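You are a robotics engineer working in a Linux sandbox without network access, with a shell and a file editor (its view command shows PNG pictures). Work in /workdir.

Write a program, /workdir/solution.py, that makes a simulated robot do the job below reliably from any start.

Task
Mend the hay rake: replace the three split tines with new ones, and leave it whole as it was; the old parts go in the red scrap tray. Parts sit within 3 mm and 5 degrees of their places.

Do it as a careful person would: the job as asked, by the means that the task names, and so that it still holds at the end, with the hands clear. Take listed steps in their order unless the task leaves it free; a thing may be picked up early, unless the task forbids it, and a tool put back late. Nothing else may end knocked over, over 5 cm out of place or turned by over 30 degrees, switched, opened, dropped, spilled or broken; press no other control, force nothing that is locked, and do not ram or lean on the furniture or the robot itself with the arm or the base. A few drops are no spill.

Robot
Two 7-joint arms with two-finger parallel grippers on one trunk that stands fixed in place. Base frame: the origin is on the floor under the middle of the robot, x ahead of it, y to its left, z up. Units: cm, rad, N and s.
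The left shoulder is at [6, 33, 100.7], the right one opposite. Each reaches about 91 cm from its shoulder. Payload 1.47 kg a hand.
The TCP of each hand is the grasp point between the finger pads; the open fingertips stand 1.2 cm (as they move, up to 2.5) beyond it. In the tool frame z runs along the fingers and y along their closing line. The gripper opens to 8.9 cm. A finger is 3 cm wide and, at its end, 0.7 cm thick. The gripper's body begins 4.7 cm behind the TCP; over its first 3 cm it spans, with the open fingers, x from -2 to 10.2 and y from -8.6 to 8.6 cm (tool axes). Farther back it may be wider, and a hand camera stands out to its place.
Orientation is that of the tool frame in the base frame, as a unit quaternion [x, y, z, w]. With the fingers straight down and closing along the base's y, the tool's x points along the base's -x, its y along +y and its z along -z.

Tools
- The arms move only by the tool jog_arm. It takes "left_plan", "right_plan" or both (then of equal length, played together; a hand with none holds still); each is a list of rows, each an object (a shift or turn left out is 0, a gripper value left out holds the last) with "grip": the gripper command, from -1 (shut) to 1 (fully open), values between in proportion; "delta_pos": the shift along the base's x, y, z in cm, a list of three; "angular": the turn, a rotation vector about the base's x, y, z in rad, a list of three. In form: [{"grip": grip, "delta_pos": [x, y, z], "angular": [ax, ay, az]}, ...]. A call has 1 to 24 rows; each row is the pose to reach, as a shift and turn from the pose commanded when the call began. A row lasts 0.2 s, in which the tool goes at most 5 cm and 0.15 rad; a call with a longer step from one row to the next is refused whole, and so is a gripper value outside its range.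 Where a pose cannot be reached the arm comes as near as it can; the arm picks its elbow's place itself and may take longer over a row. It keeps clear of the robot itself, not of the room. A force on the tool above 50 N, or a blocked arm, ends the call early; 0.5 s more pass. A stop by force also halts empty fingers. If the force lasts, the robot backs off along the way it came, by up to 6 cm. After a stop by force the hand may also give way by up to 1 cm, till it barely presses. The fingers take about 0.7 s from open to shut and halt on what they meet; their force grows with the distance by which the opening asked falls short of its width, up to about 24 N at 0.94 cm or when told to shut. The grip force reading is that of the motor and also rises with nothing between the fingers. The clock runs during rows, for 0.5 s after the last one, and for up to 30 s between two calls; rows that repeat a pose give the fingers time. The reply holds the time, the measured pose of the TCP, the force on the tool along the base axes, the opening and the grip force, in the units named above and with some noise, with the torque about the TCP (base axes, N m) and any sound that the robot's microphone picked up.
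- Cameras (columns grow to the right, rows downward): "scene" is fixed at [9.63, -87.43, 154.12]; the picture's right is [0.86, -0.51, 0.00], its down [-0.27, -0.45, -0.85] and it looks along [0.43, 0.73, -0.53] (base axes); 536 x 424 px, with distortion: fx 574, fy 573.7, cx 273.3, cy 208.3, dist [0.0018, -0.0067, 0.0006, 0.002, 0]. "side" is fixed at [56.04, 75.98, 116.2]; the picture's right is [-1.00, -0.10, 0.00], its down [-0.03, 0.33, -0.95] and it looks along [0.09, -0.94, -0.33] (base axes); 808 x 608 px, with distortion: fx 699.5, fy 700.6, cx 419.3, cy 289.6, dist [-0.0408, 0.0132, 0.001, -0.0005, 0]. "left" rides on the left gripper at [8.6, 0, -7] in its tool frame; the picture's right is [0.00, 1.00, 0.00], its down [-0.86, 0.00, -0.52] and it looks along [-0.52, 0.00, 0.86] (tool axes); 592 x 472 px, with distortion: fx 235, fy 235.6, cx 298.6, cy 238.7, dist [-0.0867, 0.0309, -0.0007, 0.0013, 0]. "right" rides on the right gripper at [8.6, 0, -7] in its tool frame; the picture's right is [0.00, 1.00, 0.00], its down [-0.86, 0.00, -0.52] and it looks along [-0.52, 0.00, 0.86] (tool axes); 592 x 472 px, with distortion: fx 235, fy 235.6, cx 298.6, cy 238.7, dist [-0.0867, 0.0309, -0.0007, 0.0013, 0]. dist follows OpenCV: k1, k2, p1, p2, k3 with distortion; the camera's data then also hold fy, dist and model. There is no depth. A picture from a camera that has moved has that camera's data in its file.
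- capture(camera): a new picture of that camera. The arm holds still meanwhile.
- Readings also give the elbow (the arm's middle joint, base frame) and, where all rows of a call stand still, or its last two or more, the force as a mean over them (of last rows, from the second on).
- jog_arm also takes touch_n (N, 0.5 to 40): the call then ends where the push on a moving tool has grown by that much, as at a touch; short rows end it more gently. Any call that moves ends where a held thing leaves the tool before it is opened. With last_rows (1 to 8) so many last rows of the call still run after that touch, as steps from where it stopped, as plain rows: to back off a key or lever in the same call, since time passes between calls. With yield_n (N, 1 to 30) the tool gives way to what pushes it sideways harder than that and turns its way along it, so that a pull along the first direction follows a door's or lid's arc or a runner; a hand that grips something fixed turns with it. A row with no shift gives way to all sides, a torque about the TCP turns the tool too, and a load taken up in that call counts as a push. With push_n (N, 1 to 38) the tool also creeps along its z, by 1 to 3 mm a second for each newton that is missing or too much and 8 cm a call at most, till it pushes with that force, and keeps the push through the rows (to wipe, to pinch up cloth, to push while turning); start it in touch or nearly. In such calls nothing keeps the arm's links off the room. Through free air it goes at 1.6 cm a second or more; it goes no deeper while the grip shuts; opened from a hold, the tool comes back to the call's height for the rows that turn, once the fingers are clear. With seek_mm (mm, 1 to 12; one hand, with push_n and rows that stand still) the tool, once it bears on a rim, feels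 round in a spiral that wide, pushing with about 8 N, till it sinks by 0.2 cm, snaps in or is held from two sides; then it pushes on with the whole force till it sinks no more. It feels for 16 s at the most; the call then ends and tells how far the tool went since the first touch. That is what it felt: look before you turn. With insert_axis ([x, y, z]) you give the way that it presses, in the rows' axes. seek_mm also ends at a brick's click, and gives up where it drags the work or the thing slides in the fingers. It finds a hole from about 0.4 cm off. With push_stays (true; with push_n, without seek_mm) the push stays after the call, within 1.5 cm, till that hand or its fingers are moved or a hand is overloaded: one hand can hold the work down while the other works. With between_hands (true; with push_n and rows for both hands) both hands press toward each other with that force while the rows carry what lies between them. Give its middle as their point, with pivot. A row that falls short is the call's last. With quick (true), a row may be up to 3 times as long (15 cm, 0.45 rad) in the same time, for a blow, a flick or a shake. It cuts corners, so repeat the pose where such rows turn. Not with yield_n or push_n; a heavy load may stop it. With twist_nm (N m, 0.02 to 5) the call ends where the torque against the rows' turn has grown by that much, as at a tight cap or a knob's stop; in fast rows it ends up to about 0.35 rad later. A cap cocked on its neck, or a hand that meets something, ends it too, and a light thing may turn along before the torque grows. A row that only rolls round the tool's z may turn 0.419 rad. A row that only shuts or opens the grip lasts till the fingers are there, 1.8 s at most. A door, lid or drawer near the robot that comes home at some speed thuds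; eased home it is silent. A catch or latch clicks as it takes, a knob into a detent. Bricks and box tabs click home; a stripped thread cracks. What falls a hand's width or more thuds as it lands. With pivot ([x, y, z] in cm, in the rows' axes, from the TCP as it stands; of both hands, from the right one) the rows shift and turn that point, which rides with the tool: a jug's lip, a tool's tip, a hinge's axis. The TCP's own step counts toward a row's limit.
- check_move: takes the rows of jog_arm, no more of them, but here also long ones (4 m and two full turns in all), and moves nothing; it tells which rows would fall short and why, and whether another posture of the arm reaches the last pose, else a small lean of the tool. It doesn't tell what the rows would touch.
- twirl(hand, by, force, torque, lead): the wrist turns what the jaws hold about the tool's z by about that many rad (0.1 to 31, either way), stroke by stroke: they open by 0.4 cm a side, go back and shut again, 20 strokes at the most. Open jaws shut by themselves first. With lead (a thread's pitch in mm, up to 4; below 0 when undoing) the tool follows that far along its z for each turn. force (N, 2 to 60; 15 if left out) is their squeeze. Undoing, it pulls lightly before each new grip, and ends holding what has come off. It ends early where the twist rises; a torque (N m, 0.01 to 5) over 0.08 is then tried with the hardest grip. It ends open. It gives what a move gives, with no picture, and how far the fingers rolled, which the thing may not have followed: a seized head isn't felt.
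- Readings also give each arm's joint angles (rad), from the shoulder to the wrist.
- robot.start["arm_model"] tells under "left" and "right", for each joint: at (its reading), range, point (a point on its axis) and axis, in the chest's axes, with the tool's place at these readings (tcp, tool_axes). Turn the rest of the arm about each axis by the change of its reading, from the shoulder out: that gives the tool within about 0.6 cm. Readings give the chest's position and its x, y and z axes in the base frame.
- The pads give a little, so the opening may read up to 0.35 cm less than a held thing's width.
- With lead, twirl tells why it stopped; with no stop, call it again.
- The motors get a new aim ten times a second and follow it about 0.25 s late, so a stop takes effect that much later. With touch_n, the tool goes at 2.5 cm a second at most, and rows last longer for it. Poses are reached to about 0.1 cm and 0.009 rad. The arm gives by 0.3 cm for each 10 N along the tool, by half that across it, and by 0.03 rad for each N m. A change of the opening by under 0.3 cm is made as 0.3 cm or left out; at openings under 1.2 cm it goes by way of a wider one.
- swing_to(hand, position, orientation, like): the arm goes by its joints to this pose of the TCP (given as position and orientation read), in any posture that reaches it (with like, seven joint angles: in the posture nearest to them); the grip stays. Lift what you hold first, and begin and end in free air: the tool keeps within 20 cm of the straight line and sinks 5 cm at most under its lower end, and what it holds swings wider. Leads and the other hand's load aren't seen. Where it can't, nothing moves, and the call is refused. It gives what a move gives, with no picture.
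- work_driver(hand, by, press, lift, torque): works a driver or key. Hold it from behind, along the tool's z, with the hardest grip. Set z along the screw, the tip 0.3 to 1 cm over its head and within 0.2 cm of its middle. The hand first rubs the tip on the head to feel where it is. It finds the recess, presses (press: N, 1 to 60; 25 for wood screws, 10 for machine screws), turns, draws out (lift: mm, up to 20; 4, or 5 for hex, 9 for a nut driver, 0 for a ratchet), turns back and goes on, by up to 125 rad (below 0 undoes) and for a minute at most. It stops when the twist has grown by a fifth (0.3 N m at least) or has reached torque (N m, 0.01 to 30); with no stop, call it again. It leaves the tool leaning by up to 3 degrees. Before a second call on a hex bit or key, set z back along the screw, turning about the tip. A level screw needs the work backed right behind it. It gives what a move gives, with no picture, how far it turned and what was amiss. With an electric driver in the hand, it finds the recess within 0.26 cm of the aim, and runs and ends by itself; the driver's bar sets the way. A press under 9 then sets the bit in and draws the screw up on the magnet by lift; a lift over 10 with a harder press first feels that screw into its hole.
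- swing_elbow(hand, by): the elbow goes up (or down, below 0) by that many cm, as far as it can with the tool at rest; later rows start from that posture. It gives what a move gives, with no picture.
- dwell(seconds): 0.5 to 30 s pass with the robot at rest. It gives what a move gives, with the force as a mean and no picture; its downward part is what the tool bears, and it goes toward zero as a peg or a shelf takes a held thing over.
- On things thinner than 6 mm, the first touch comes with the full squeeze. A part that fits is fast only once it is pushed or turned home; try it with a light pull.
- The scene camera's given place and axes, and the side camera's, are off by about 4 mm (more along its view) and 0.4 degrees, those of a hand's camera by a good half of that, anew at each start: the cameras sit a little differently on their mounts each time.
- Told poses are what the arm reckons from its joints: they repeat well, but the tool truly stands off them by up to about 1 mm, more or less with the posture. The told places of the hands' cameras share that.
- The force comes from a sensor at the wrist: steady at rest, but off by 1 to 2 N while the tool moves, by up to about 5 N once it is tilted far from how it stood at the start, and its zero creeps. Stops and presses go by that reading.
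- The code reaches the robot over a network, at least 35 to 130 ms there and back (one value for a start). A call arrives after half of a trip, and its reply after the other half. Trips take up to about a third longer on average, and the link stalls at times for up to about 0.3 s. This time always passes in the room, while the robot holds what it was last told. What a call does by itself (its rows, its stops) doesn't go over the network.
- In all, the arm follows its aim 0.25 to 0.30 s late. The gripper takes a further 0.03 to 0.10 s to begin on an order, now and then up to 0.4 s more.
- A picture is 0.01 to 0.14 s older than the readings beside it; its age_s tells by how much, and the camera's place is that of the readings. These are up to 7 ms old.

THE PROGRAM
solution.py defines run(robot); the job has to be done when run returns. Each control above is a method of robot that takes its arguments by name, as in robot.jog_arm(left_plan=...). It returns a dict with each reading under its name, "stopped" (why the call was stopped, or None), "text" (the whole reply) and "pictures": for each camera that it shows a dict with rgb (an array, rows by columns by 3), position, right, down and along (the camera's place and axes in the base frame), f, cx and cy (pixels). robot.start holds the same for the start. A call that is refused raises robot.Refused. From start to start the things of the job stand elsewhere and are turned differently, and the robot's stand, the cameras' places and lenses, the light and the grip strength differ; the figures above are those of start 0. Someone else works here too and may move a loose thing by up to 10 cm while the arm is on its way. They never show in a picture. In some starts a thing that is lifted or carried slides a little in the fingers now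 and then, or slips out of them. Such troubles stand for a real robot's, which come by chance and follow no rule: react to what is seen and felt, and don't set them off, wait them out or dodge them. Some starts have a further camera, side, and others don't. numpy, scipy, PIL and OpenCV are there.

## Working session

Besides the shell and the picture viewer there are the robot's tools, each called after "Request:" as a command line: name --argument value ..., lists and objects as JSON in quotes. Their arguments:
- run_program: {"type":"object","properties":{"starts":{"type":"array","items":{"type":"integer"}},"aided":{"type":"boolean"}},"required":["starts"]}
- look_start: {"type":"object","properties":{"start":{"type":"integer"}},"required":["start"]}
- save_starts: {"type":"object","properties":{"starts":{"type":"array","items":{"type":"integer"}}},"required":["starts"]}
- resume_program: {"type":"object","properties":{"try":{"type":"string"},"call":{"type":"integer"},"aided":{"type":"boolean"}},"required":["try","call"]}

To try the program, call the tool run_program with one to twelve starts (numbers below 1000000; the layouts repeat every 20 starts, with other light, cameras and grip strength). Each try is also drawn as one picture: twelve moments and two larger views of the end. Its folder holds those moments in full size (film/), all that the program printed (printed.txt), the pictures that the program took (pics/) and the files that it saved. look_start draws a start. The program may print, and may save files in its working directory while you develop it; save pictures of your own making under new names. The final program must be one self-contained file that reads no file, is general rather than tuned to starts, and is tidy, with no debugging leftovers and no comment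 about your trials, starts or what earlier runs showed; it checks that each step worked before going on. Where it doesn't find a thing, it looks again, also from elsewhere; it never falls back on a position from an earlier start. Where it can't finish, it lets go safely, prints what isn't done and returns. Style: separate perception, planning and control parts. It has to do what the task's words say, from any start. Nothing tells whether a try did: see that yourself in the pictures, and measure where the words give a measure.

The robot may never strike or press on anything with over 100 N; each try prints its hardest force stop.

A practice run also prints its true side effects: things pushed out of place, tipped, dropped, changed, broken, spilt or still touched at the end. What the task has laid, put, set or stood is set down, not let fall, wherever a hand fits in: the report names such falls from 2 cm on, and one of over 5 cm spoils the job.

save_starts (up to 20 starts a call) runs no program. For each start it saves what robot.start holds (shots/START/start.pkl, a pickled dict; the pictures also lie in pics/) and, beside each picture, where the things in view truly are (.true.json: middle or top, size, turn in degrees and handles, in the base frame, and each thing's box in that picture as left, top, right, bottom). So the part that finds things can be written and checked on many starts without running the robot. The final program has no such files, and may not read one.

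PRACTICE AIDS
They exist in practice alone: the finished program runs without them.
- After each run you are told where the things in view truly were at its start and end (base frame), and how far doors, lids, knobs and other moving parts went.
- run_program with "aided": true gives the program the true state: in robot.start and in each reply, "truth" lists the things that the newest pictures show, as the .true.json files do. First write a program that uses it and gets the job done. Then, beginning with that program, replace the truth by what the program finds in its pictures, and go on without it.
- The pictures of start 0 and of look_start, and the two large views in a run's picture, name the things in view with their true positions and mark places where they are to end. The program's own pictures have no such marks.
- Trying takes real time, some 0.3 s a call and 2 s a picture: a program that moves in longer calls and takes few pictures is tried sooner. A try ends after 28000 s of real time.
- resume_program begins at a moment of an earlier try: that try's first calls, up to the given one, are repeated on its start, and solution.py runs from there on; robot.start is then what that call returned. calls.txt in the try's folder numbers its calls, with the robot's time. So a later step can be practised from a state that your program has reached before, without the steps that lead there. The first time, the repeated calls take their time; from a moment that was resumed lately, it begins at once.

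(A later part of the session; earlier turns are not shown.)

```bash
cd /workdir/dev && cat p1_see.py
```

```text
# ---------------------------------------------------------------------------------- perception

# The outline of a finger as its own hand's camera sees it, in the frame of the tool and with y
# counted from the pad: (one end of an edge, its other end, a direction out of the finger).
FINGER_EDGES = np.array([[(1.36, 0.4, 1.23), (1.36, 0.75, 1.23), (0, 0, 1)],
                         [(1.0, 0.1, 1.21), (-1.0, 0.1, 1.21), (0, 0, 1)],
                         [(-1.5, 0.06, 0.7), (-1.5, 0.06, -1.6), (-1, 0, 0)],
                         [(1.36, 0.86, 1.0), (1.36, 0.86, -0.2), (0, 1, 0)]])
EDGE_MAPS = ("pale", "dark", "light", "warm")
SWELLING = 0.4           # by about how many pixels blur moves an edge
TINE_CELLS = 40          # how many half-centimetre squares a lying tine covers


class View:
    """A picture from a hand's camera, with the means to measure in it."""

    def __init__(self, picture, pose, opening, mount_error=np.zeros(3)):
        self.pose, self.opening = pose, opening
        self.origin = np.array(picture["position"]) + pose.axes @ mount_error
        self.axes = np.array([picture["right"], picture["down"], picture["along"]]).T
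        self.lens = np.array([[picture["f"], 0, picture["cx"]],
                              [0, picture.get("fy", picture["f"]), picture["cy"]], [0, 0, 1]])
        self.distortion = np.array(picture.get("dist", np.zeros(5)), float)
        red, green, blue = cv2.split(cv2.GaussianBlur(np.float32(picture["rgb"]), (0, 0), 0.8))
        total = red + green + blue + 150
        yellow, warm = (2 * green - red - blue) / total, 8 * (green - blue) / total
        # In "pale" a sound tine, in "dark" a split one and in "red" the tray is about 1 above the rest.
        self.maps = {"pale": np.maximum(20 * yellow, -1) + 0.8 * np.log(green + 20) + 1.5 * np.minimum(warm, 0.55),
                     "dark": -1.5 * np.log(red + 20) - 4 * (red - blue) / total,
                     "grey": 5 * np.log(green + 20) - 5.7 * np.log(red + 20),
                     "light": 1.8 * np.log(red + 20), "white": np.log(blue + 20), "warm": warm,
                     "red": np.clip(-8 * yellow - 0.2, 0, 1), "R": red, "G": green, "B": blue}
        self.free = self.past_hand(*red.shape)

    def pixels(self, points):
        """Rows and columns of points; far outside the picture for those that it cannot show."""
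        x, y, depth = np.moveaxis((points - self.origin) @ self.axes, -1, 0)
        ahead = 2 * depth > np.hypot(x, y)
        x, y = x / np.where(ahead, depth, np.inf), y / np.where(ahead, depth, np.inf)
        k1, k2, p1, p2, k3 = self.distortion
        r2 = x * x + y * y
        gain = 1 + r2 * (k1 + r2 * (k2 + r2 * k3)) + 2 * (p1 * y + p2 * x)
        column = self.lens[0, 0] * (x * gain + p2 * r2) + self.lens[0, 2]
        row = self.lens[1, 1] * (y * gain + p1 * r2) + self.lens[1, 2]
        return np.where(ahead, [row, column], -1000.0)

    def rays(self, rows, columns):
        pixels = np.stack([columns, rows], -1).astype(float)
        flat = cv2.undistortPoints(pixels.reshape(-1, 1, 2), self.lens, self.distortion)
        return np.insert(flat.reshape(pixels.shape), 2, 1.0, axis=-1) @ self.axes.T

    def past_hand(self, height, width):
        """Which pixels look past the camera's own hand."""
        rays = self.rays(*np.mgrid[2:height:4, 2:width:4]) @ self.pose.axes
        mount = (self.origin - self.pose.point) @ self.pose.axes
        ends = (hand_boxes(self.opening)[1:, :, None, None] - mount) / (rays + 1e-9)
        enter, leave = ends.min(1).max(-1), ends.max(1).min(-1)
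        hidden = cv2.dilate(np.uint8(((enter < leave) & (leave > 0)).any(0)), np.ones((3, 3)))
        return cv2.resize(hidden, (width, height), interpolation=cv2.INTER_NEAREST) == 0

    def without(self, things):
        """The same view, with what these balls cover left out."""
        other, covered = copy.copy(self), np.zeros(self.free.shape, np.uint8)
        sight = unit(things[:, :3] - self.origin)
        first = unit(np.cross(sight, self.axes[:, 0]))
        angles = np.arange(8)[:, None, None] * math.pi / 4
        rims = things[:, :3] + (things[:, 3:] + 0.25) * (np.cos(angles) * first
                                                         + np.sin(angles) * np.cross(sight, first))
        for rim in self.pixels(rims)[::-1].T:
            if rim.min() > -1000:
                cv2.fillConvexPoly(covered, np.int32(rim.round()), 1)
        other.free = self.free & (covered == 0)
        return other

    def read(self, name, points):
        """A map's values at points of the room; NaN where they are not in sight."""
        pixels = self.pixels(points)
        values = ndimage.map_coordinates(self.maps[name], pixels, order=1)
        return np.where(ndimage.map_coordinates(self.free, pixels, order=0), values, np.nan)

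    def pixel_size(self, points):
        return np.linalg.norm(points - self.origin, axis=-1) / self.lens[0, 0]

    def edges(self, points, outward, reach, names):
        """How far outward of each point the clearest edge lies, and how strong it is."""
        size = self.pixel_size(points)[:, None]
        steps = np.linspace(-1, 1, 25)
        offsets = steps * (reach + 2.5 * size)
        inner, outer = (points[:, None] + (offsets + side * size)[..., None] * outward[:, None]
                        for side in (-1, 1))
        jump, plain = (np.sqrt(sum((self.read(name, inner) - self.read(name, outer)) ** 2 for name in maps))
                       for maps in (names, "RGB"))
        unseen = np.isnan(jump[:, 6:19]).any(1)
        jump = np.nan_to_num(jump)
        best = (jump * (1 - 0.5 * steps ** 2)).argmax(1)[:, None]
        strength = np.take_along_axis(jump, best, 1)
        near = np.abs(offsets - np.take_along_axis(offsets, best, 1)) < 2.5 * size
        plain = near * np.nan_to_num(plain)
        weights = near * np.maximum(plain - 0.7 * plain.max(1, keepdims=True), 1e-9)
        return (offsets * weights).sum(1) / weights.sum(1), np.where(unseen, np.nan, strength[:, 0])


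def fit_outline(views, outline, spread, reaches=(0.5, 0.3, 0.1, 0.0), names=EDGE_MAPS):
    """Changes a model until its outline lies on the edges in the pictures.

    `outline(view, change)` gives points of the outline and the directions out of it, and `spread`
    how large each number of the change is likely to be. Blur may swell or shrink the whole outline
    a little; that is fitted too. Returns the change, and the share of the outline in sight that
    then lies on an edge.
    """
    spread, change = np.array(spread), np.zeros(len(spread))
    for reach in reaches:
        parts = []
        for view in views:
            points, outward = outline(view, change)
            gaps, strength = view.edges(points, outward, reach, names)
            slopes = [((outline(view, change + 0.01 * step)[0] - points) * outward).sum(1) / 0.01
                      for step in np.diag(spread)]
            parts.append(np.c_[strength, (np.array([gaps, *slopes]) / view.pixel_size(points)).T,
                               np.full(len(gaps), SWELLING)])
        rows = np.vstack(parts)
        rows = rows[~np.isnan(rows[:, 0])]
        trust, gaps, slopes = np.clip(3.5 * rows[:, 0] - 0.4, 0, 1), rows[:, 1], rows[:, 2:]
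        step, scale = np.zeros(len(spread) + 1), 0.8 + 5 * reach
        for _ in range(6):
            weighted = slopes.T * trust / (1 + ((gaps - slopes @ step) / scale) ** 2) ** 2
            step = np.linalg.solve(weighted @ slopes + np.eye(len(step)),
                                   weighted @ gaps - np.r_[change / spread, 0])
        change = change + step[:-1] * spread
    return change, (trust * (np.abs(gaps - slopes @ step) < 1.3)).sum() / (len(rows) + 3)


def find_mount_error(views):
    """How far the camera sits from its given place, judged by the open fingers in its pictures."""
    def outline(view, change):
        edges = FINGER_EDGES + np.outer([1, 1, 0], [0, view.opening / 2, 0])
        start, end, out = np.moveaxis(np.vstack([edges, edges * [1, -1, 1]]), 1, 0)
        points = np.linspace(start, end, 5) - change
        normals = unit(np.cross(end - start, points - CAMERA_MOUNT))
        normals *= np.sign((normals * out).sum(-1, keepdims=True))
        return (view.pose.point + points.reshape(-1, 3) @ view.pose.axes.T,
                normals.reshape(-1, 3) @ view.pose.axes.T)

    whole = [copy.copy(view) for view in views]
    for view in whole:
        view.free = np.ones_like(view.free)
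    error, support = fit_outline(whole, outline, [0.2] * 3)
    return error if support > 0.5 else np.zeros(3)


def tine_outline(view, tine, lowest=0.0):
    """Points on the outline of a tine above a height, and the directions out of it."""
    side = unit(np.cross(tine.axis, tine.foot - view.origin))
    heights = np.r_[0.5:1.4:0.4, 2.5:10.6:0.6]
    heights = heights[heights > lowest]
    outward = [np.tile(sign * side, (len(heights), 1)) for sign in (-1, 1)]
    points = [tine.at(heights) + tine_radius(heights)[:, None] * out for out in outward]
    ends = [(lowest, -1, range(-54, 55, 18)), (TINE_LENGTH, 1, range(-54, 55, 18)), (TENON_LENGTH, -1, [-65, 65])]
    for height, sign, angles in ends:
        angles, rings = np.c_[angles] * DEG, TINE_OUTLINE[sign * (height - TINE_OUTLINE[:, 0]) >= 0]
        out = sign * np.cos(angles) * unit(np.cross(tine.at(height) - view.origin, side)) + np.sin(angles) * side
        radial = unit(out - np.outer(out @ tine.axis, tine.axis) + 1e-6 * side)
        corners = tine.at(rings[:, 0])[:, None] + rings[:, 1, None, None] * radial
        points.append(corners[(corners * out).sum(-1).argmax(0), np.arange(len(out))])
        outward.append(out)
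    return np.vstack(points), np.vstack(outward)


def tine_contrast(views, feet, axes, name, lowest):
    """For many guesses at once, how clearly a tine shows in a map: 1 is clear, 0 not at all."""
    heights = np.linspace(lowest + 0.6, TINE_LENGTH - 0.6, 7)[:, None, None]
    beside = tine_radius(heights) + 0.55
    total, count = 0.0, 3.0
    for view in views:
        middles, side = feet + heights * axes, unit(np.cross(axes, feet - view.origin))
        inside = view.read(name, middles)
        outside = np.fmax(view.read(name, middles + beside * side), view.read(name, middles - beside * side))
        ends = middles[[0, -1]]
        beyond = view.read(name, ends + [[[-1.3]], [[1.3]]] * unit(np.cross(ends - view.origin, side)))
        contrast = np.tanh(1.4 * np.vstack([inside - outside, inside[[0, -1]] - beyond]))
        total, count = total + np.nansum(contrast, 0), count + np.isfinite(contrast).sum(0)
    return total / count


def middle_value(values):
    """The median of those values that are in sight."""
    values = values[np.isfinite(values)]
    return np.median(values) if len(values) else np.nan


def grid(x_range, y_range, step, z):
    x, y = np.meshgrid(np.arange(*x_range, step), np.arange(*y_range, step), indexing="ij")
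    return np.stack([x, y, np.full_like(x, z)], -1)


def standing_map(views, feet, name):
    return tine_contrast(views, feet.reshape(-1, 3), UP, name, TENON_LENGTH).reshape(feet.shape[:2])


def best_row(scores, feet, offsets, angles):
    """The row of places, at these offsets along a line, with the best mean score: (score, row)."""
    step, best = feet[1, 0, 0] - feet[0, 0, 0], (-math.inf, None)
    for angle in angles:
        total = 0
        for dx, dy, _ in np.outer(offsets, heading(angle)) / step:
            total = total + cv2.warpAffine(scores, np.array([[1, 0, -dy], [0, 1, -dx]]), scores.shape[::-1])
        place = np.unravel_index(total.argmax(), total.shape)
        if total[place] / len(offsets) > best[0]:
            best = (total[place] / len(offsets), Oblong(at_height(feet[place], 0), angle))
    return best


def fit_rake(views, rake, filled, spread=(0.5, 0.5, 0.02)):
    """The rake moved onto the outlines of the tines in the holes `filled`, and how well it fits."""
    def outline(view, change):
        parts = [tine_outline(view, rake.moved(change).seat(index), TENON_LENGTH) for index in filled]
        return [np.vstack(part) for part in zip(*parts)]

    change, support = fit_outline(views, outline, spread)
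    return rake.moved(change), support


def find_rake(views):
    """The rake, as a row of nine standing tines; or None."""
    feet = grid(BENCH_X, BENCH_Y, 0.4, RAKE_FOOT)
    scores = np.maximum(standing_map(views, feet, "pale"), standing_map(views, feet, "dark"))
    offsets = (np.arange(RAKE_TINES) - RAKE_TINES // 2) * RAKE_PITCH
    score, row = best_row(scores, feet, offsets, np.arange(50, 130, 0.75) * DEG)
    rake, support = fit_rake(views, Rake(row.middle, row.angle), range(RAKE_TINES))
    note("rake", score, support, rake)
    return rake if score > 0.4 and support > 0.6 else None


def seat_state(views, rake, index):
    """What stands in one of the rake's holes: "sound", "split" or "nothing".

    A sound tine is as pale as the beam; a split one is weathered dark grey.
    """
    tine, support = fit_tine(views, rake.seat(index), np.diag([0.15, 0.15, 0.4]), 0.02 * np.eye(3)[:2], TENON_LENGTH)
    beam = rake.point(np.linspace(-22, 22, 40), 0, BEAM_TOP - 1.5)
    darker = middle_value(np.hstack([view.read("dark", tine.at(np.linspace(4, 10, 7)))
                                     - middle_value(view.read("dark", beam)) for view in views]))
    note("seat", index, support, darker, tine.foot - rake.seat(index).foot)
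    return "nothing" if support < 0.55 else "split" if darker > 0.55 else "sound"


def fit_tine(views, tine, shifts, turns=(), lowest=0.0, pivot=None):
    """A tine moved onto its outline by about these shifts and turns, and how well it then fits."""
    shifts, turns = np.reshape(shifts, (-1, 3)), np.reshape(turns, (-1, 3))
    pivot = tine.middle if pivot is None else pivot

    def moved(change):
        return tine.moved(pivot, change[len(shifts):] @ turns, change[:len(shifts)] @ shifts)

    change, support = fit_outline(views, lambda view, change: tine_outline(view, moved(change), lowest),
                                  np.ones(len(shifts) + len(turns)))
    return moved(change), support


def find_spares(views, known=()):
    """The new tines that stand in their block, the clearest first; `known` ones need less proof."""
    feet = grid(BENCH_X, BENCH_Y, 0.3, BLOCK_FOOT)
    scores = standing_map(views, feet, "pale")
    peaks = (scores == ndimage.maximum_filter(scores, 9)) & (scores > 0.42)
    found = []
    for score, foot in sorted(zip(scores[peaks], feet[peaks].tolist()), reverse=True)[:10]:
        tine, support = fit_tine(views, Tine(np.array(foot), UP), 0.5 * np.eye(3)[:2], lowest=TENON_LENGTH)
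        note("spare?", score, support, tine.foot)
        needed = 0.55 if any(segment_gap(tine, other) < 1 for other in known) else 0.75
        if support > needed and all(segment_gap(tine, other) > 3 for other in found):
            found.append(tine)
    return found


def fit_tray(views, rough):
    """The tray moved onto the outline of what is red; or None if that does not fit."""
    def outline(view, change):
        tray, steps = rough.moved(change), np.linspace(-0.85, 0.85, 12)
        outward = np.repeat([-tray.across, tray.across, -tray.along, tray.along], len(steps), 0)
        rim, base = rim_points(tray, TRAY_OUTER, TRAY_RIM, steps), rim_points(tray, TRAY_BASE, BENCH_Z, steps)
        base += (view.origin - base) * (TRAY_RIM - BENCH_Z) / (view.origin[2] - BENCH_Z)
        return np.where(((base - rim) * outward).sum(1, keepdims=True) > 0, base, rim), outward

    change, support = fit_outline(views, outline, (2, 2, 0.2), (2.5, 1.5, 0.8, 0.4, 0.2), ("red",))
    note("tray", support, change)
    return rough.moved(change) if support > 0.5 else None


def find_tray(views):
    """The red tray; or None."""
    places = grid(BENCH_X, BENCH_Y, 0.5, (BENCH_Z + TRAY_RIM) / 2)
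    votes = np.array([view.read("red", places) for view in views]) - 0.5
    votes = np.nansum(votes, 0) / np.maximum(np.isfinite(votes).sum(0), 1)
    best, rough = 0.1, None
    for angle in np.arange(0, 180, 5) * DEG:
        spread = Oblong(np.zeros(3), angle).local(grid((-12, 12.1), (-12, 12.1), 0.5, 0))
        shape = np.float64((np.abs(spread) < TRAY_OUTER).all(-1))
        scores = cv2.filter2D(votes, -1, cv2.blur(shape, (5, 5)) / shape.sum())
        if scores.max() > best:
            best, rough = scores.max(), Oblong(at_height(places.reshape(-1, 3)[scores.argmax()], 0), angle)
    return rough and fit_tray(views, rough)


def find_hole(views, near):
    """The mouth of an empty hole in the beam, near that point; or None."""
    places = grid(near[0] + np.array([-1, 1]), near[1] + np.array([-1, 1]), 0.1, BEAM_TOP).reshape(-1, 3)
    ring = np.array([heading(angle) for angle in np.arange(0, 360, 20) * DEG])
    contrast = np.hstack([view.read("light", places[:, None] + 0.85 * ring)
                          - view.read("light", places[:, None] + 0.3 * ring) for view in views])
    scores = np.nansum(np.minimum(contrast, 1), 1) / (np.isfinite(contrast).sum(1) + 2)
    rough = places[scores.argmax()]
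    change, support = fit_outline(views, lambda view, change: (rough + [*change, 0] + HOLE_RADIUS * ring, ring),
                                  (0.3, 0.3), (0.3, 0.2, 0.1), ("light",))
    note("hole", scores.max(), support, rough + [*change, 0] - near)
    return rough + [*change, 0] if scores.max() > 0.45 and support > 0.5 else None


def fit_leaflet(views, rough):
    """The leaflet moved onto its outline, and how well it then fits."""
    def outline(view, change):
        leaflet, steps = rough.moved(change), np.linspace(-0.9, 0.9, 14)
        ends = np.repeat([-1.0, 1.0], len(steps))
        along, up = np.r_[steps, steps, ends], np.r_[ends, steps, steps]
        points = leaflet_points(leaflet, along, up)
        sight, outward = unit(points - view.origin), leaflet_points(leaflet, along + np.trunc(along), up + np.trunc(up)) - points
        return points, unit(np.cross(sight, np.cross(outward, sight)))

    change, support = fit_outline(views, outline, (2, 2, 0.1), (3, 2, 1.5, 1, 0.5, 0.3), ("white", "light"))
    return rough.moved(change), support


def find_leaflet(views):
    """The lower edge of the leaflet that stands behind the work; or None."""
    places = grid(BENCH_X, BENCH_Y, 1.0, BENCH_Z)
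    steps = np.array([view.read("white", places + [0.5, 0, 1.2]) - view.read("white", places - [1.5, 0, 0])
                      for view in views])
    scores = np.nansum(np.tanh(3 * steps), 0) / (np.isfinite(steps).sum(0) + 0.3)
    for _ in range(6):
        _, edge = best_row(scores, places, np.linspace(-1, 1, 21) * LEAFLET_HALF_WIDTH, np.arange(44, 137, 2) * DEG)
        leaflet, support = max((fit_leaflet(views, edge.moved(shift * edge.along)) for shift in (0, -5, 5, -10, 10)),
                               key=lambda fit: fit[1])
        note("leaflet", support, leaflet)
        if support > 0.6:
            return leaflet
        scores[(np.abs(edge.local(places)) < (LEAFLET_HALF_WIDTH, 3)).all(-1)] = 0
    return None


def tray_contents(views, tray):
    """The places in the tray, along and across it, that are seen to hold something."""
    local = grid((-8.75, 8.8), (-5.25, 5.3), 0.5, 0)[..., :2].reshape(-1, 2)
    red = np.fmax.reduce([view.read("red", tray.point(*local.T, TRAY_FLOOR + 1)) for view in views])
    return local[red < 0.5 * middle_value(red)]


def foot_first(views, tine):
    """Above 0 if the tine's widths fit this way round, below 0 if the other way; 1 is a clear case."""
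    heights, rows = np.arange(0.5, TINE_LENGTH - 0.4, 0.125), []
    own, other = tine_radius(heights), tine_radius(TINE_LENGTH - heights)
    for view in views:
        side = np.tile(unit(np.cross(tine.axis, tine.foot - view.origin)), (len(heights), 1))
        gaps, strength = zip(*(view.edges(tine.at(heights) + out * (own + other)[:, None] / 2, out, 0.15, EDGE_MAPS)
                               for out in (side, -side)))
        seen = np.min(strength, 0) > 0.2
        rows.append(np.c_[np.mean(gaps, 0) - middle_value(np.mean(gaps, 0)[seen]), (own - other) / 2][seen])
    found, expected = np.vstack(rows).T
    return np.clip(found, -0.12, 0.12) @ expected / (expected @ expected + 0.01)


def fit_loose(views, tine, floor=BENCH_Z):
    """A loose tine moved onto its outline and the right way round, and how well it then fits."""
    if abs(tine.axis[2]) < 0.08 and tine.middle[2] < floor + TINE_RADIUS + 0.5:
        axis = heading(bearing(tine.axis))
        tine = Tine(at_height(tine.foot, floor + TINE_RADIUS), axis, tine.split)
        tine, support = fit_tine(views, tine, 0.5 * np.eye(3)[:2], 0.1 * UP)
    else:
        side = unit(np.cross(UP, tine.axis) + 1e-6)
        tine, support = fit_tine(views, tine, 0.5 * np.eye(3), [0.1 * side, 0.1 * np.cross(tine.axis, side)])
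    return (tine if foot_first(views, tine) > 0 else tine.reversed()), support


def with_tine_maps(view, split, bench):
    """The view with more maps: "tine", "like" (it has a tine's colour) and "ridge" (it is also thin).

    Colours are judged against that of the bench at the given points.
    """
    red, green, blue = (np.log((cv2.blur(view.maps[name], (3, 3)) + 5) / (middle_value(view.read(name, bench)) + 5))
                        for name in "RGB")
    if split:
        like = (green - red > 0.1) & (blue - red > 0.1) & (np.abs(green) < 1.1)
    else:
        like = (np.abs(green - red - 0.22) < 0.2) & (blue - red < 0.75) & (green > 0.1)
    tine, other = view.maps["grey" if split else "pale"], copy.copy(view)
    ridge = ndimage.white_tophat(cv2.blur(tine, (3, 3)), 23)
    other.maps = {**view.maps, "tine": tine, "like": np.float32(like), "ridge": like * np.tanh(1.4 * ridge)}
    return other


def find_loose(views, split, around, reach):
    """The tines of one kind that lie or lean within reach of a point, the clearest first."""
    spans = around[:2, None] + [-reach, reach]
    views = [with_tine_maps(view, split, grid(*(around[:2, None] + [-16, 16]), 1.5, BENCH_Z)) for view in views]
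    middles = np.stack([grid(*spans, 0.5, BENCH_Z + z) for z in np.arange(TINE_RADIUS, 6.5, 0.65)], 2)
    ridges = np.array([view.read("ridge", middles) for view in views])
    scores = np.nansum(ridges - 0.25, 0) / (np.isfinite(ridges).sum(0) + 1)
    scores[scores < 0.7 * ndimage.maximum_filter(scores, (5, 5, 9))] = 0
    middles = middles.reshape(-1, 3)[np.argsort(-scores, None)[:1500], None, None]
    rise = np.minimum((middles[..., 2:] - BENCH_Z - TINE_RADIUS) / (TINE_LENGTH / 2), 0.95) * [[[-1]], [[0]], [[1]]]
    level = np.array([heading(angle) for angle in np.arange(0, 180, 7.5) * DEG])
    axes = level * np.sqrt(1 - rise ** 2) + rise * UP
    feet, axes = (middles - axes * TINE_LENGTH / 2).reshape(-1, 3), axes.reshape(-1, 3)
    like = np.vstack([view.read("like", feet + np.linspace(1, 10, 5)[:, None, None] * axes) for view in views])
    coloured = np.nansum(like, 0) > 0.6 * np.isfinite(like).sum(0) + 1
    feet, axes, found = feet[coloured], axes[coloured], []
    scores = tine_contrast(views, feet, axes, "tine", 0.0)
    for _ in range(8):
        if scores.max(initial=0) < 0.35:
            break
        best = scores.argmax()
        tine, support = fit_loose(views, fit_loose(views, Tine(feet[best], axes[best], split))[0])
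        note("loose?", scores[best], support, tine.middle, tine.axis, foot_first(views, tine))
        found.append((support, tine))
        offsets = feet + axes * TINE_LENGTH / 2 - tine.at(np.linspace(0, TINE_LENGTH, 8))[:, None]
        scores[np.linalg.norm(offsets * [1, 1, 0.4], axis=2).min(0) < 1.3] = -1
        scores[best] = -1
    found = [tine for support, tine in sorted(found, key=lambda pair: -pair[0]) if support > 0.7]
    return [tine for rank, tine in enumerate(found) if all(segment_gap(tine, other) > 0.8 for other in found[:rank])]


def lengthened(held, extra):
    """A held tine that juts out farther than it seemed: its foot lies on the same line of sight."""
    sight = held.foot - CAMERA_MOUNT
    foot = held.foot + sight * extra / max(-sight @ held.axis, 0.6 * np.linalg.norm(sight))
    return Tine(foot, unit(held.at((PAD_MIDDLE - held.foot) @ held.axis) - foot), held.split)


def find_held(view, held):
    """Where a tine now sits between the fingers, in the tool's frame; None if it does not show.

    Of the ways that fit the picture, a slide toward the foot is the likeliest and a swing the least.
    """
    tine, closing = view.pose.to_base(held), view.pose.axes[:, 1]
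    height = (PAD_MIDDLE - held.foot) @ held.axis
    pivot, best, found = tine.at(height), 0.45, None
    for swing in np.array([0, 4, -4, 9, -9, 16, -16, 25, -25]) * DEG:
        axis = turn(swing * closing) @ tine.axis
        aside = np.cross(axis, closing)
        for slide in np.arange(-1, 6) * 0.8:
            fitted, support = fit_tine([view], Tine(pivot - (height + slide) * axis, axis, tine.split),
                                       [0.5 * axis, 0.1 * closing, 0.07 * aside],
                                       [(0.8 * DEG + abs(swing) / 6) * closing, 0.7 * DEG * aside], pivot=pivot)
            slid = (pivot - fitted.foot) @ fitted.axis - height
            score = support - max(0.01 * slid, -0.08 * slid) - 0.3 * np.linalg.norm(fitted.axis - tine.axis) ** 0.5
            if score > best:
                best, found = score, view.pose.to_tool(fitted)
        if best > 0.72:
            break
    note("held", best, found and (found.foot - held.foot, np.cross(held.axis, found.axis)[1] / DEG))
    return found
```

```bash
cd /workdir/dev && cat p2_plan.py
```

```text
# ------------------------------------------------------------------------------------ planning

TRAVEL_Z = 99.0          # at this height a hand and the tine in it pass over the rake
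GRIP_OPENING, RELEASE_OPENING = 3.4, 2.2
ANY_ROLL = (-1.8, 1.8)   # wrist rolls from which every posture is found
PULL_TILT = 45 * DEG     # pulled at this slant, a tine can be laid down flat at the opposite one
UPRIGHT_SLANTS = (45 * DEG, 52 * DEG)                       # grips that can stand a lying tine up
OTHER_SLANTS = tuple(np.array([90, -90, 65, -65, 115, -115, -45, 135, -135]) * DEG)


def tool_axes(azimuth, tilt):
    """Fingers pointing down, swung by `tilt` toward `azimuth`; the camera is behind them."""
    return turn(azimuth * UP) @ turn([0, -tilt, 0]) @ np.diag([-1.0, 1.0, -1.0])


class Kinematics:
    """One arm's joints, from the robot's own description of them."""

    def __init__(self, start, hand):
        model, chest = start["arm_model"][hand], np.array(start["chest position"])
        self.hand = hand
        self.zero, self.limits = np.array(model["at"]), np.array(model["range"])
        self.points, self.axes = np.array(model["point"]) + chest, unit(model["axis"])
        self.tool = Pose(np.array(model["tcp"]) + chest,
                         Rotation.from_matrix(np.array(model["tool_axes"]).T).as_matrix())
        self.shoulder = self.points[0]
        self.dead_ends = []         # poses that the robot itself has been in the way of

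    def forward(self, angles):
        """The tool's pose, and each joint's place and axis, at these joint angles."""
        turns = turn(self.axes * (angles - self.zero)[:, None])
        rotation, shift, points, axes = np.eye(3), np.zeros(3), [], []
        for point, axis, own in zip(self.points, self.axes, turns):
            points.append(rotation @ point + shift)
            axes.append(rotation @ axis)
            shift = shift + rotation @ (point - own @ point)
            rotation = rotation @ own
        pose = Pose(rotation @ self.tool.point + shift, rotation @ self.tool.axes)
        return pose, np.array(points), np.array(axes)

    def solve(self, pose, roll):
        """Joint angles for a pose, elbow up, starting from this roll of the wrist; or None."""
        swing = bearing(pose.point - self.shoulder) * self.axes[0][2]
        angles = np.array([swing, 0.5, 0.0, 1.8, 0.0, 1.0, roll])
        for step in range(50):
            now, points, axes = self.forward(angles)
            error = np.r_[pose.point - now.point, 30 * turn_between(now.axes, pose.axes)]
            if step > 8 and np.linalg.norm(error) < 0.1:
                return angles
            jacobian = np.vstack([np.cross(axes, now.point - points).T, 30 * axes.T])
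            wish = np.zeros(7)
            wish[2] = -0.3 * angles[2] * (step < 12)
            change = wish + jacobian.T @ np.linalg.solve(jacobian @ jacobian.T + np.eye(6),
                                                         error - jacobian @ wish)
            change *= min(1.0, 0.4 / (np.abs(change).max() + 1e-9))
            angles = np.clip(angles + change, self.limits[:, 0] + 0.1, self.limits[:, 1] - 0.1)
        return None

    def posture(self, pose, rolls=(-1.8,)):
        """The easiest posture for a pose, as (strain, joint angles); no angles if out of reach."""
        best = (math.inf, None)
        for roll in rolls:
            angles = self.solve(pose, roll)
            if angles is None:
                continue
            _, points, _ = self.forward(angles)
            upper, fore = unit(points[3] - points[1]), unit(points[5] - points[3])
            bend = math.acos(np.clip(upper @ fore, -1, 1))
            room = np.minimum(angles - self.limits[:, 0], self.limits[:, 1] - angles).min()
            strain = (6 * max(0, 0.9 - bend) + 6 * max(0, 0.45 - room)
                      + 4 * max(0, 0.5 - angles[5]) + 0.5 * abs(angles[2])
                      + 0.6 * (roll > 0) + 3 * (angles[6] * roll < -2))
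            if bend > 0.35 and strain < best[0]:
                best = (strain, angles)
        return best[0] + 5 * sum(pose.is_near(other, 6, 25 * DEG) for other in self.dead_ends), best[1]

    def strain(self, pose, rolls=(-1.8,)):
        """How hard it is to come down from the height of travel to a pose."""
        low = self.posture(pose, rolls)[0]
        return low if low == math.inf else max(low, self.posture(pose.raised_to(TRAVEL_Z), rolls)[0])


def within(obstacles, point, reach):
    return obstacles[np.linalg.norm(obstacles[:, :2] - point[:2], axis=1) < reach]


def clearance(poses, opening, obstacles):
    """The least gap between the hand, at any of these poses, and the obstacles."""
    boxes, least = hand_boxes(opening), math.inf
    for pose in poses:
        local = ((obstacles[:, :3] - pose.point) @ pose.axes)[:, None]
        outside = np.maximum(np.maximum(boxes[:, 0] - local, local - boxes[:, 1]), 0)
        least = min(least, (np.linalg.norm(outside, axis=2).min(1) - obstacles[:, 3]).min(initial=least))
        rise = boxes[boxes[:, 1, 2] < -2.5] * pose.axes[2]       # the fingers may touch the bench
        least = min(least, pose.point[2] + rise.min(1).sum(1).min() - BENCH_Z)
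    return least


def crowding(gap, wanted=1.2):
    """What a narrow gap costs; one that is too narrow rules the pose out."""
    return math.inf if gap < 0.15 else 3 * max(0.0, wanted - gap)


def cheapest(options, what):
    """The thing of the cheapest (cost, thing) pair."""
    cost, thing = min(options, key=lambda pair: pair[0], default=(math.inf, None))
    note("plan", what, cost)
    if cost == math.inf:
        raise Trouble(f"there is no way to {what}")
    return thing


def slant_of(held):
    """The tilt of the tool at which a held tine stands upright."""
    return math.atan2(-held.axis[0], -held.axis[2])


def pull_pose(seat, azimuth):
    """The slanted grip round the straight part of a tine that stands in the rake."""
    return Pose(at_height(seat.foot, BEAM_TOP + 4.3) - 1.1 * heading(azimuth),
                tool_axes(azimuth, PULL_TILT))


def plan_pull(arm, rake, index, obstacles):
    """Azimuths from which this arm can pull a tine, as (cost, azimuth)."""
    options = []
    for offset in np.arange(-36, 37, 12) * DEG:
        azimuth = bearing(rake.across) + offset
        pose = pull_pose(rake.seat(index), azimuth)
        cost = crowding(clearance([pose, pose.backed(2), pose.shifted(3 * UP)], GRIP_OPENING, obstacles))
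        if cost < math.inf:
            cost += abs(offset) + arm.strain(pose)
        options.append((cost, azimuth))
    return options


def flat_pose(held, middle, azimuth, lean=0.0):
    """The pose with a held tine level over a point of a floor, and the fingertips on that floor.

    `lean` is the hand's roll round the tine.
    """
    tilt = slant_of(held) - math.copysign(math.pi / 2, slant_of(held))
    axes = turn(lean * heading(azimuth)) @ tool_axes(azimuth, tilt)
    drop = max(np.abs(axes[2]) @ (1.5, TINE_RADIUS + 0.7, finger_reach(2 * TINE_RADIUS)),
               TINE_RADIUS - (axes @ held.middle)[2])
    return Pose(at_height(middle - axes @ held.middle, middle[2] + drop), axes)


def tray_places(tray, held, azimuth, lean, scrap, obstacles):
    """Poses of one attitude that lay a held tine flat in the tray, as (cost, pose), the best first.

    A tine goes clear of the scrap and as far into a corner as it can, to leave room for the next.
    """
    places = []
    for along, across in itertools.product((-2.5, 0, 2.5), np.linspace(-3.2, 3.2, 17)):
        pose = flat_pose(held, tray.point(along, across, TRAY_FLOOR), azimuth, lean)
        tine = pose.to_base(held)
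        line = tine.at(np.linspace(0, TINE_LENGTH, 12))
        if (np.abs(tray.local(line)) < np.subtract(TRAY_INNER, 1.1)).all():
            gap = clearance([pose.shifted(rise * UP) for rise in (0, 3, 7)], RELEASE_OPENING, obstacles)
            beside = np.linalg.norm(line[:, None, :2] - scrap[:, :2], axis=2).min(initial=1.2)
            places.append((crowding(gap, 0.4) + 4 * max(0.0, 0.6 - clearance([pose], 2 * TINE_RADIUS, scrap))
                           + 1.5 * (1.2 - beside) + 0.3 * (3.2 - abs(across))
                           + 0.05 * (2.5 + along * tray.along @ tine.axis), pose))
    return sorted(places, key=lambda pair: pair[0])


def plan_lay(arm, tray, held, scrap, obstacles):
    """Poses that lay a held tine flat in the tray, as (cost, pose)."""
    options = []
    obstacles = within(obstacles, tray.middle, 35)
    obstacles[obstacles[:, 2] > TRAY_RIM, 3] += 0.8         # only the tray's own walls may come close
    for skew, lean, side in itertools.product(np.array([0, -10, 10, -20, 20, -35, 35, -50, 50]) * DEG,
                                              np.array([0, -10, 10, -20, 20]) * DEG, (0, math.pi)):
        azimuth, awkward = tray.angle + side + skew, 4 * abs(skew) + 2 * abs(lean)
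        if (all(cost > awkward for cost, _ in options)
                and arm.strain(flat_pose(held, tray.point(0, 0, TRAY_FLOOR), azimuth, lean), ANY_ROLL) < math.inf):
            options += [(cost + awkward + arm.strain(pose, ANY_ROLL), pose)
                        for cost, pose in tray_places(tray, held, azimuth, lean, scrap, obstacles)[:5]]
    return options


def pick_pose(tine, azimuth, tilt):
    """The grip from above round the straight part of a standing spare tine."""
    axes = tool_axes(azimuth, tilt)
    return Pose(tine.at(6.6) - axes[:, 2] * (1.0 - 0.9 * math.sin(tilt)), axes)


def upright_pose(held, foot, azimuth):
    """The pose that stands a held tine upright with its foot at that point."""
    axes = tool_axes(azimuth, slant_of(held))
    return Pose(foot - axes @ held.foot, axes)


def plan_insert(arm, seat, held, obstacles):
    """Azimuths from which this arm can set a held tine into its seat, as (cost, azimuth)."""
    options = []
    outward = bearing(seat.foot - arm.shoulder)
    for offset in np.arange(-10, 111, 10) * DEG:
        azimuth = outward + OUTWARD[arm.hand] * offset
        pose = upright_pose(held, seat.foot, azimuth)
        cost = crowding(clearance([pose, pose.shifted(2 * UP)], RELEASE_OPENING + 0.6, obstacles))
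        if cost < math.inf:
            cost += 0.5 * abs(offset - 40 * DEG) + arm.strain(pose)
        options.append((cost, azimuth))
    return options


def plan_pick(arm, tine, seat, around_tine, around_seat):
    """Grips for a standing spare that also suit its seat, as (cost, (azimuth, tilt))."""
    options = []
    outward = bearing(tine.foot - arm.shoulder)
    for tilt in np.array([0, 12, 24, 36]) * DEG:
        held = pick_pose(tine, 0, tilt).to_tool(tine)
        later = min(cost for cost, _ in plan_insert(arm, seat, held, around_seat))
        for offset in np.arange(20, 111, 10) * DEG:
            azimuth = outward + OUTWARD[arm.hand] * offset
            pose = pick_pose(tine, azimuth, tilt)
            cost = later + crowding(clearance([pose, pose.shifted(2 * UP), pose.shifted(5 * UP)],
                                              GRIP_OPENING, around_tine))
            if cost < math.inf:
                cost += (3 * tilt + 0.5 * abs(offset - 40 * DEG)
                         + arm.strain(pose))
            options.append((cost, (azimuth, tilt)))
        if min(cost for cost, _ in options) < 1.0:
            break
    return options


def plan_press(arm, seat):
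    """Poses with the shut fingertips on a seated tine's tip, as (cost, pose).

    A loaded arm gives away from its shoulder, so the fingers' broad side is laid that way.
    """
    options = []
    for offset in np.array([28, 45]) * DEG:
        azimuth = bearing(seat.foot - arm.shoulder) + OUTWARD[arm.hand] * offset
        pose = Pose(seat.at(TINE_LENGTH + finger_reach(0)), tool_axes(azimuth, 0))
        options.append((2 * offset + max(arm.posture(pose)[0], arm.posture(pose.shifted(6 * UP))[0]), pose))
    return options


@dataclass
class Grip:
    """A way to take a loose tine."""
    slant: float        # the angle from the tine to the fingers
    lean: float         # the hand's roll round the tine
    height: float       # where the fingers meet it, from its foot
    opening: float

    def pose(self, tine, floor):
        """The hand's pose, and how far the fingertips then reach past the tine's axis."""
        under = turn(self.lean * tine.axis) @ unit(tine.axis * tine.axis[2] - UP)
        ahead = math.copysign(1, self.slant) * under
        axes = np.array([ahead, np.cross(tine.axis, ahead), tine.axis]).T @ tool_axes(0, self.slant)
        corner = np.array([1.5 * np.clip(4 * under @ axes[:, 0], -1, 1), 0, finger_reach(2 * TINE_RADIUS)])
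        point = tine.at(self.height) - axes @ corner
        lowest = point[2] + corner[2] * axes[2, 2] - np.abs(axes[2, :2]) @ (1.5, self.opening / 2 + 0.7)
        depth = min(1.4, (lowest - floor - 0.12) / max(-under[2], 0.05))
        return Pose(point + depth * under, axes), depth


@dataclass
class Roll:
    """A way to roll a lying tine under the fingertips, away from what leaves no room to grip it."""
    side: float         # 1 or -1: to its left or right
    slant: float        # how far the hand leans that way
    length: float       # how far the tine goes; the hand goes twice as far
    opening: float = 1.5

    def direction(self, tine):
        return self.side * unit(np.cross(UP, tine.axis))

    def pose(self, tine, floor):
        """The hand's pose as the fingertips come to bear on the tine, and how far they reach past its axis."""
        axes = tool_axes(bearing(-self.direction(tine)), self.slant)
        contact = np.array([self.length - 1.2, 0, finger_reach(self.opening) + TINE_RADIUS])
        return Pose(at_height(tine.at(4.7), floor + TINE_RADIUS) - axes @ contact, axes), -TINE_RADIUS

    def stroke(self, tine):
        return self.length * ((1 + math.cos(self.slant)) * self.direction(tine) - math.sin(self.slant) * UP)


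def descent_cost(way, tine, floor, obstacles):
    pose = way.pose(tine, floor)[0]
    return crowding(clearance([pose.shifted(rise * UP) for rise in (0, 2, 5, 9)], way.opening, obstacles), 0.8)


def plan_gather(arm, tine, floor, slants, obstacles):
    """Grips for a loose tine at these slants, as (cost, grip)."""
    options = []
    for slant, lean in itertools.product(slants, np.array([0, -11, 11, -25, 25, -55, 55, -90, 90]) * DEG):
        strain = None
        for height, opening in itertools.product((0.6, 3.2, 4.8, 5.8, 6.8, 8.3), (3.0, 2.2)):
            grip = Grip(slant, lean, height, opening)
            pose, depth = grip.pose(tine, floor)
            if depth < 0.2 or (slant in UPRIGHT_SLANTS and (depth < 0.5 or not 5 < height < 7)):
                continue
            cost = descent_cost(grip, tine, floor, obstacles)
            if cost < math.inf:
                strain = arm.strain(pose, ANY_ROLL) if strain is None else strain
                options.append((cost + strain + 2 * abs(lean) + abs(math.cos(slant)) + 4 * max(0, 0.55 - depth)
                                + 0.1 * (height - 5.5) ** 2 + 0.5 * (3 - opening), grip))
    return options


def plan_roll(arm, tine, floor, obstacles):
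    """Ways to roll a lying tine toward the side that has more room, as (cost, roll)."""
    def room(side):
        line = tine_balls(tine)[:, None, :2] + 3 * Roll(side, 0, 0).direction(tine)[:2]
        return np.linalg.norm(line - obstacles[:, :2], axis=2).min(1).mean()

    options = []
    for slant, length in itertools.product(np.array([0, 10, 18]) * DEG, (2.3, 1.8, 1.3, 0.8, 0.4)):
        roll = Roll(max((-1, 1), key=room), slant, length)
        cost = descent_cost(roll, tine, floor, obstacles) if abs(tine.axis[2]) < 0.08 else math.inf
        pose = roll.pose(tine, floor)[0]
        cost += crowding(clearance([pose.shifted(roll.stroke(tine))], roll.opening, obstacles), 0.8)
        if cost < math.inf:
            options.append((cost / 3 + 2 * slant + 2.3 - length + arm.strain(pose, ANY_ROLL), roll))
    return options


def way_from_under(rake, tine):
    """The level shift that brings a lying tine out from under the beam."""
    points = tine.at(np.linspace(0, TINE_LENGTH, 12))
    along, across = rake.local(points).T
    side = math.copysign(1, across.mean())
    low = (points[:, 2] < BENCH_Z + 2) & (np.abs(along) < BEAM_HALF[0] + 1)
    return side * np.max(BEAM_HALF[1] + 1 - side * across[low], initial=0) * rake.across


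def plan_turn_over(arm, rake, held, obstacles):
    """Poses that lay a held tine on the open bench, where it can be gripped anew to stand it up."""
    options = []
    for along, across, angle in itertools.product((0, -7, 7, -21, 21), (10, -12), np.arange(0, 360, 30) * DEG):
        pose = flat_pose(held, rake.point(along, across, BENCH_Z), rake.angle + angle)
        tine = pose.to_base(held)
        tine = Tine(at_height(tine.foot, BENCH_Z + TINE_RADIUS), tine.axis)
        again, _ = Grip(UPRIGHT_SLANTS[0], 0, 5.8, 3.0).pose(tine, BENCH_Z)
        room = np.linalg.norm(tine_balls(tine)[:, None, :3] - obstacles[:, :3], axis=2).min()
        gap = min(room - 2, clearance([pose, again], GRIP_OPENING + 2, obstacles))
        if gap > 0.5:
            options.append((crowding(gap, 2) + 0.02 * abs(along) + arm.strain(pose, ANY_ROLL)
                            + arm.strain(again, ANY_ROLL), pose))
    return options


def survey_pose(hand, y, azimuth):
    """A pose high over the bench's near edge, looking across it; y and azimuth count outward."""
    side = OUTWARD[hand]
    return Pose(np.array([41.0, side * y, 107.0]), tool_axes(side * azimuth, 28 * DEG))


def rest_pose(hand):
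    side = OUTWARD[hand]
    return Pose(np.array([38.0, side * 44.0, 108.0]), tool_axes(side * 55 * DEG, 0))


def plan_looks(arm, target, obstacles):
    """Four poses that take the camera round over a point of the bench, as (cost, poses)."""
    outward, options = bearing(target - arm.shoulder), []
    for tilt in np.array([0, -12, 12, 24, 36, 48]) * DEG:
        axes = tool_axes(outward, tilt)
        point = target + axes[:, 2] * (TRAVEL_Z - target[2]) / axes[2, 2]
        poses = [Pose(point, axes @ turn(-OUTWARD[arm.hand] * roll * DEG * UP)) for roll in (30, 120, 210, 300)]
        options.append((4 * abs(tilt) + crowding(clearance(poses, FULL_OPENING, obstacles) - 3)
                        + max(arm.posture(pose, ANY_ROLL)[0] for pose in poses) / 2, poses))
    return options
```

```bash
cd /workdir/dev && cat p3_ctrl.py dbg.py
```

```text
# ------------------------------------------------------------------------------------- control

MAX_ROWS, ROW_TURN = 24, 0.12


class Station:
    """The robot's calls, with its newest readings and what it has heard."""

    def __init__(self, robot):
        self.robot, self.readings, self.sounds = robot, robot.start, []

    def call(self, name, **arguments):
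        reply = getattr(self.robot, name)(**arguments)
        if "left_position" in reply:
            self.readings = reply
        self.sounds += [line for line in reply["text"].splitlines() if line.startswith("heard")]
        return reply

    def heard(self, word):
        return any(word in sound for sound in self.sounds)


class Arm(Kinematics):
    """One arm and its gripper."""

    def __init__(self, station, hand):
        super().__init__(station.robot.start, hand)
        self.station, self.mount_error = station, np.zeros(3)

    def reading(self, name):
        return self.station.readings[f"{self.hand}_{name}"]

    @property
    def pose(self):
        return Pose(np.array(self.reading("position")),
                    Rotation.from_quat(self.reading("orientation")).as_matrix())

    @property
    def opening(self):
        return self.reading("grip_width")

    @property
    def holds(self):
        return 0.5 < self.opening < 2.0 and self.reading("grasp_force") > 8

    def view(self):
        picture = self.station.call("capture", camera=self.hand)["pictures"][self.hand]
        return View(picture, self.pose, self.opening, self.mount_error)

    def jog(self, rows, **options):
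        """Plays rows; returns why they were stopped, if they were."""
        return self.station.call("jog_arm", **{f"{self.hand}_plan": rows}, **options)["stopped"]

    def force(self):
        """The steady force on the tool."""
        self.jog([{"delta_pos": [0, 0, 0]}] * 3)
        return np.array(self.reading("contact_force"))

    def set_opening(self, opening):
        grip = float(np.clip(2 * opening / FULL_OPENING - 1, -1, 1))
        self.jog([{"grip": grip}] * 3)

    def shift(self, shift, step=2.0, **options):
        count = min(MAX_ROWS, max(1, math.ceil(np.linalg.norm(shift) / step)))
        rows = [{"delta_pos": (np.asarray(shift) * (row + 1) / count).tolist()} for row in range(count)]
        return self.jog(rows, **options)

    def row_to(self, pose):
        now = self.pose
        return {"delta_pos": (pose.point - now.point).tolist(),
                "angular": turn_between(now.axes, pose.axes).tolist()}

    def is_at(self, pose, distance=0.6):
        return self.pose.is_near(pose, distance, 0.06)

    def can_follow(self, poses):
        rows = [self.row_to(pose) for pose in poses]
        try:
            return "short" not in self.station.call("check_move", **{f"{self.hand}_plan": rows})["text"]
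        except self.station.robot.Refused:
            return False

    def follow(self, poses, step=3.0, **options):
        """Goes in straight lines through poses; returns why it was stopped, if it was."""
        path = [self.pose]
        for pose in poses:
            start = path[-1]
            shift, rotation = pose.point - start.point, turn_between(start.axes, pose.axes)
            count = max(1, math.ceil(max(np.linalg.norm(shift) / step, np.linalg.norm(rotation) / ROW_TURN)))
            path += [Pose(start.point + shift * part, turn(rotation * part) @ start.axes)
                     for part in np.arange(1, count + 1) / count]
        for first in range(1, len(path), MAX_ROWS):
            if not self.is_at(path[first - 1], 1.0):
                return "the arm fell short"
            stopped = self.jog([self.row_to(pose) for pose in path[first:first + MAX_ROWS]], **options)
            if stopped:
                return stopped
        return None

    def go(self, *poses, step=3.0, **options):
        """Goes through poses, and makes sure that it has come to the last one."""
        stopped = self.follow(poses, step, **options)
        if not stopped and not self.is_at(poses[-1]) and self.is_at(poses[-1], 2.0):
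            stopped = self.follow(poses[-1:], step, **options)      # it set out bent by a load
        if stopped or not self.is_at(poses[-1]):
            raise Trouble(f"the {self.hand} hand did not get there ({stopped or 'it fell short'})")

    def settle(self, pose):
        """Takes out what small error is left at a pose."""
        for _ in range(3):
            if np.linalg.norm(pose.point - self.pose.point) < 0.07:
                break
            self.go(pose)

    def swing(self, pose, angles):
        """Goes by the joints into a given posture; False if the robot will not."""
        try:
            self.station.call("swing_to", hand=self.hand, position=pose.point.tolist(),
                              orientation=Rotation.from_matrix(pose.axes).as_quat().tolist(),
                              like=angles.tolist())
        except self.station.robot.Refused:
            return False
        return self.is_at(pose)

    def travel(self, pose, then=(), height=TRAVEL_Z):
        """Goes up, over everything and down to a pose, in a posture that can go on to `then`."""
        lifted, above = self.pose.raised_to(height), pose.raised_to(height)
        hub = self.hub(above)
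        angles = self.posture(hub, ANY_ROLL)[1]
        if angles is None or abs(angles[6] - self.reading("joint angles")[6]) < 2.9:
            for way in ([], [hub], [self.hub(lifted), hub]):
                if self.can_follow([lifted, *way, above, pose, *then]):
                    return self.go(lifted, *way, above, pose)
        self.go(lifted)
        self.follow([self.hub(lifted)])
        if angles is None or not self.swing(hub, angles) or not self.can_follow([above, pose, *then]):
            self.dead_ends.append(above)
            raise Trouble(f"the {self.hand} arm finds no way there")
        return self.go(above, pose)

    def park(self):
        """Goes out of the other arm's way, and back into the usual posture."""
        pose = rest_pose(self.hand)
        if not self.is_at(pose):
            self.travel(pose)
        angles = self.posture(pose)[1]
        if np.abs(angles - self.reading("joint angles")).max() > 0.5:
            self.swing(pose, angles)

    def ease(self, rest, directions):
        """Gives way to what pushes the tool along these directions; False if nothing does."""
        push = np.transpose(directions) @ (directions @ (self.force() - rest))
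        size = np.linalg.norm(push)
        if size > 2:
            self.shift(push / size * np.clip(0.015 * size, 0.08, 0.3))
        return size > 2

    def hub(self, pose):
        """The same bearing as a pose, but high up and at an easy distance from the shoulder."""
        offset = at_height(pose.point - self.shoulder, 0)
        distance = np.clip(np.linalg.norm(offset), 40.0, 50.0)
        return Pose(at_height(self.shoulder + distance * unit(offset), TRAVEL_Z + 9), pose.axes)



# ---- development hooks
import json, time
np.set_printoptions(precision=2, suppress=True, linewidth=200)
LOG = open('log.txt', 'w')
def note(*a): print(*[round(float(x), 2) if isinstance(x, (float, np.floating)) else x for x in a], file=LOG, flush=True)
_call = Station.call
def call(st, name, **k):
    r = _call(st, name, **k); st.k = getattr(st, 'k', 0) + 1
    h = 'left' if ('left_plan' in k or k.get('hand') == 'left') else 'right'
    if name == 'check_move':
        if 'short' in r['text']: note('   check', r['text'][:200].replace('\n', ' '))
    elif name != 'capture':
        note(f"   #{st.k} {name[:3]} {h[0]} t={r['clock']} p={r[h+'_position']} F={r[h+'_contact_force']} w={r[h+'_grip_width']} g={r[h+'_grasp_force']} q={np.round(r[h+'_joint angles'],1).tolist()} {r['stopped'] or ''} {[l for l in r['text'].splitlines() if l.startswith('heard')] or ''}")
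    else:
        st.n = getattr(st, 'n', 0) + 1; h = k['camera']; T = r.get('truth', [])
        extra = ''
        c = [t for t in T if t['name'].endswith(' tine')]
        if c and 0.5 < st.readings[h+'_grip_width'] < 1.7:
            P = np.array(st.readings[h+'_position']); R = Rotation.from_quat(st.readings[h+'_orientation']).as_matrix()
            t = min(c, key=lambda t: np.linalg.norm(t['centre'] - P)); extra = f"INHAND {(t['centre']-P)@R} tilt {t['tilt']}"
        note(f'   #{st.k} cap', h, st.n, extra)
        json.dump(dict(camera=h, truth=T, readings={a: b for a, b in st.readings.items() if a.startswith(('left_', 'right_', 'clock'))}), open(f'cap{st.n:03d}.json', 'w'))
    return r
Station.call = call
```

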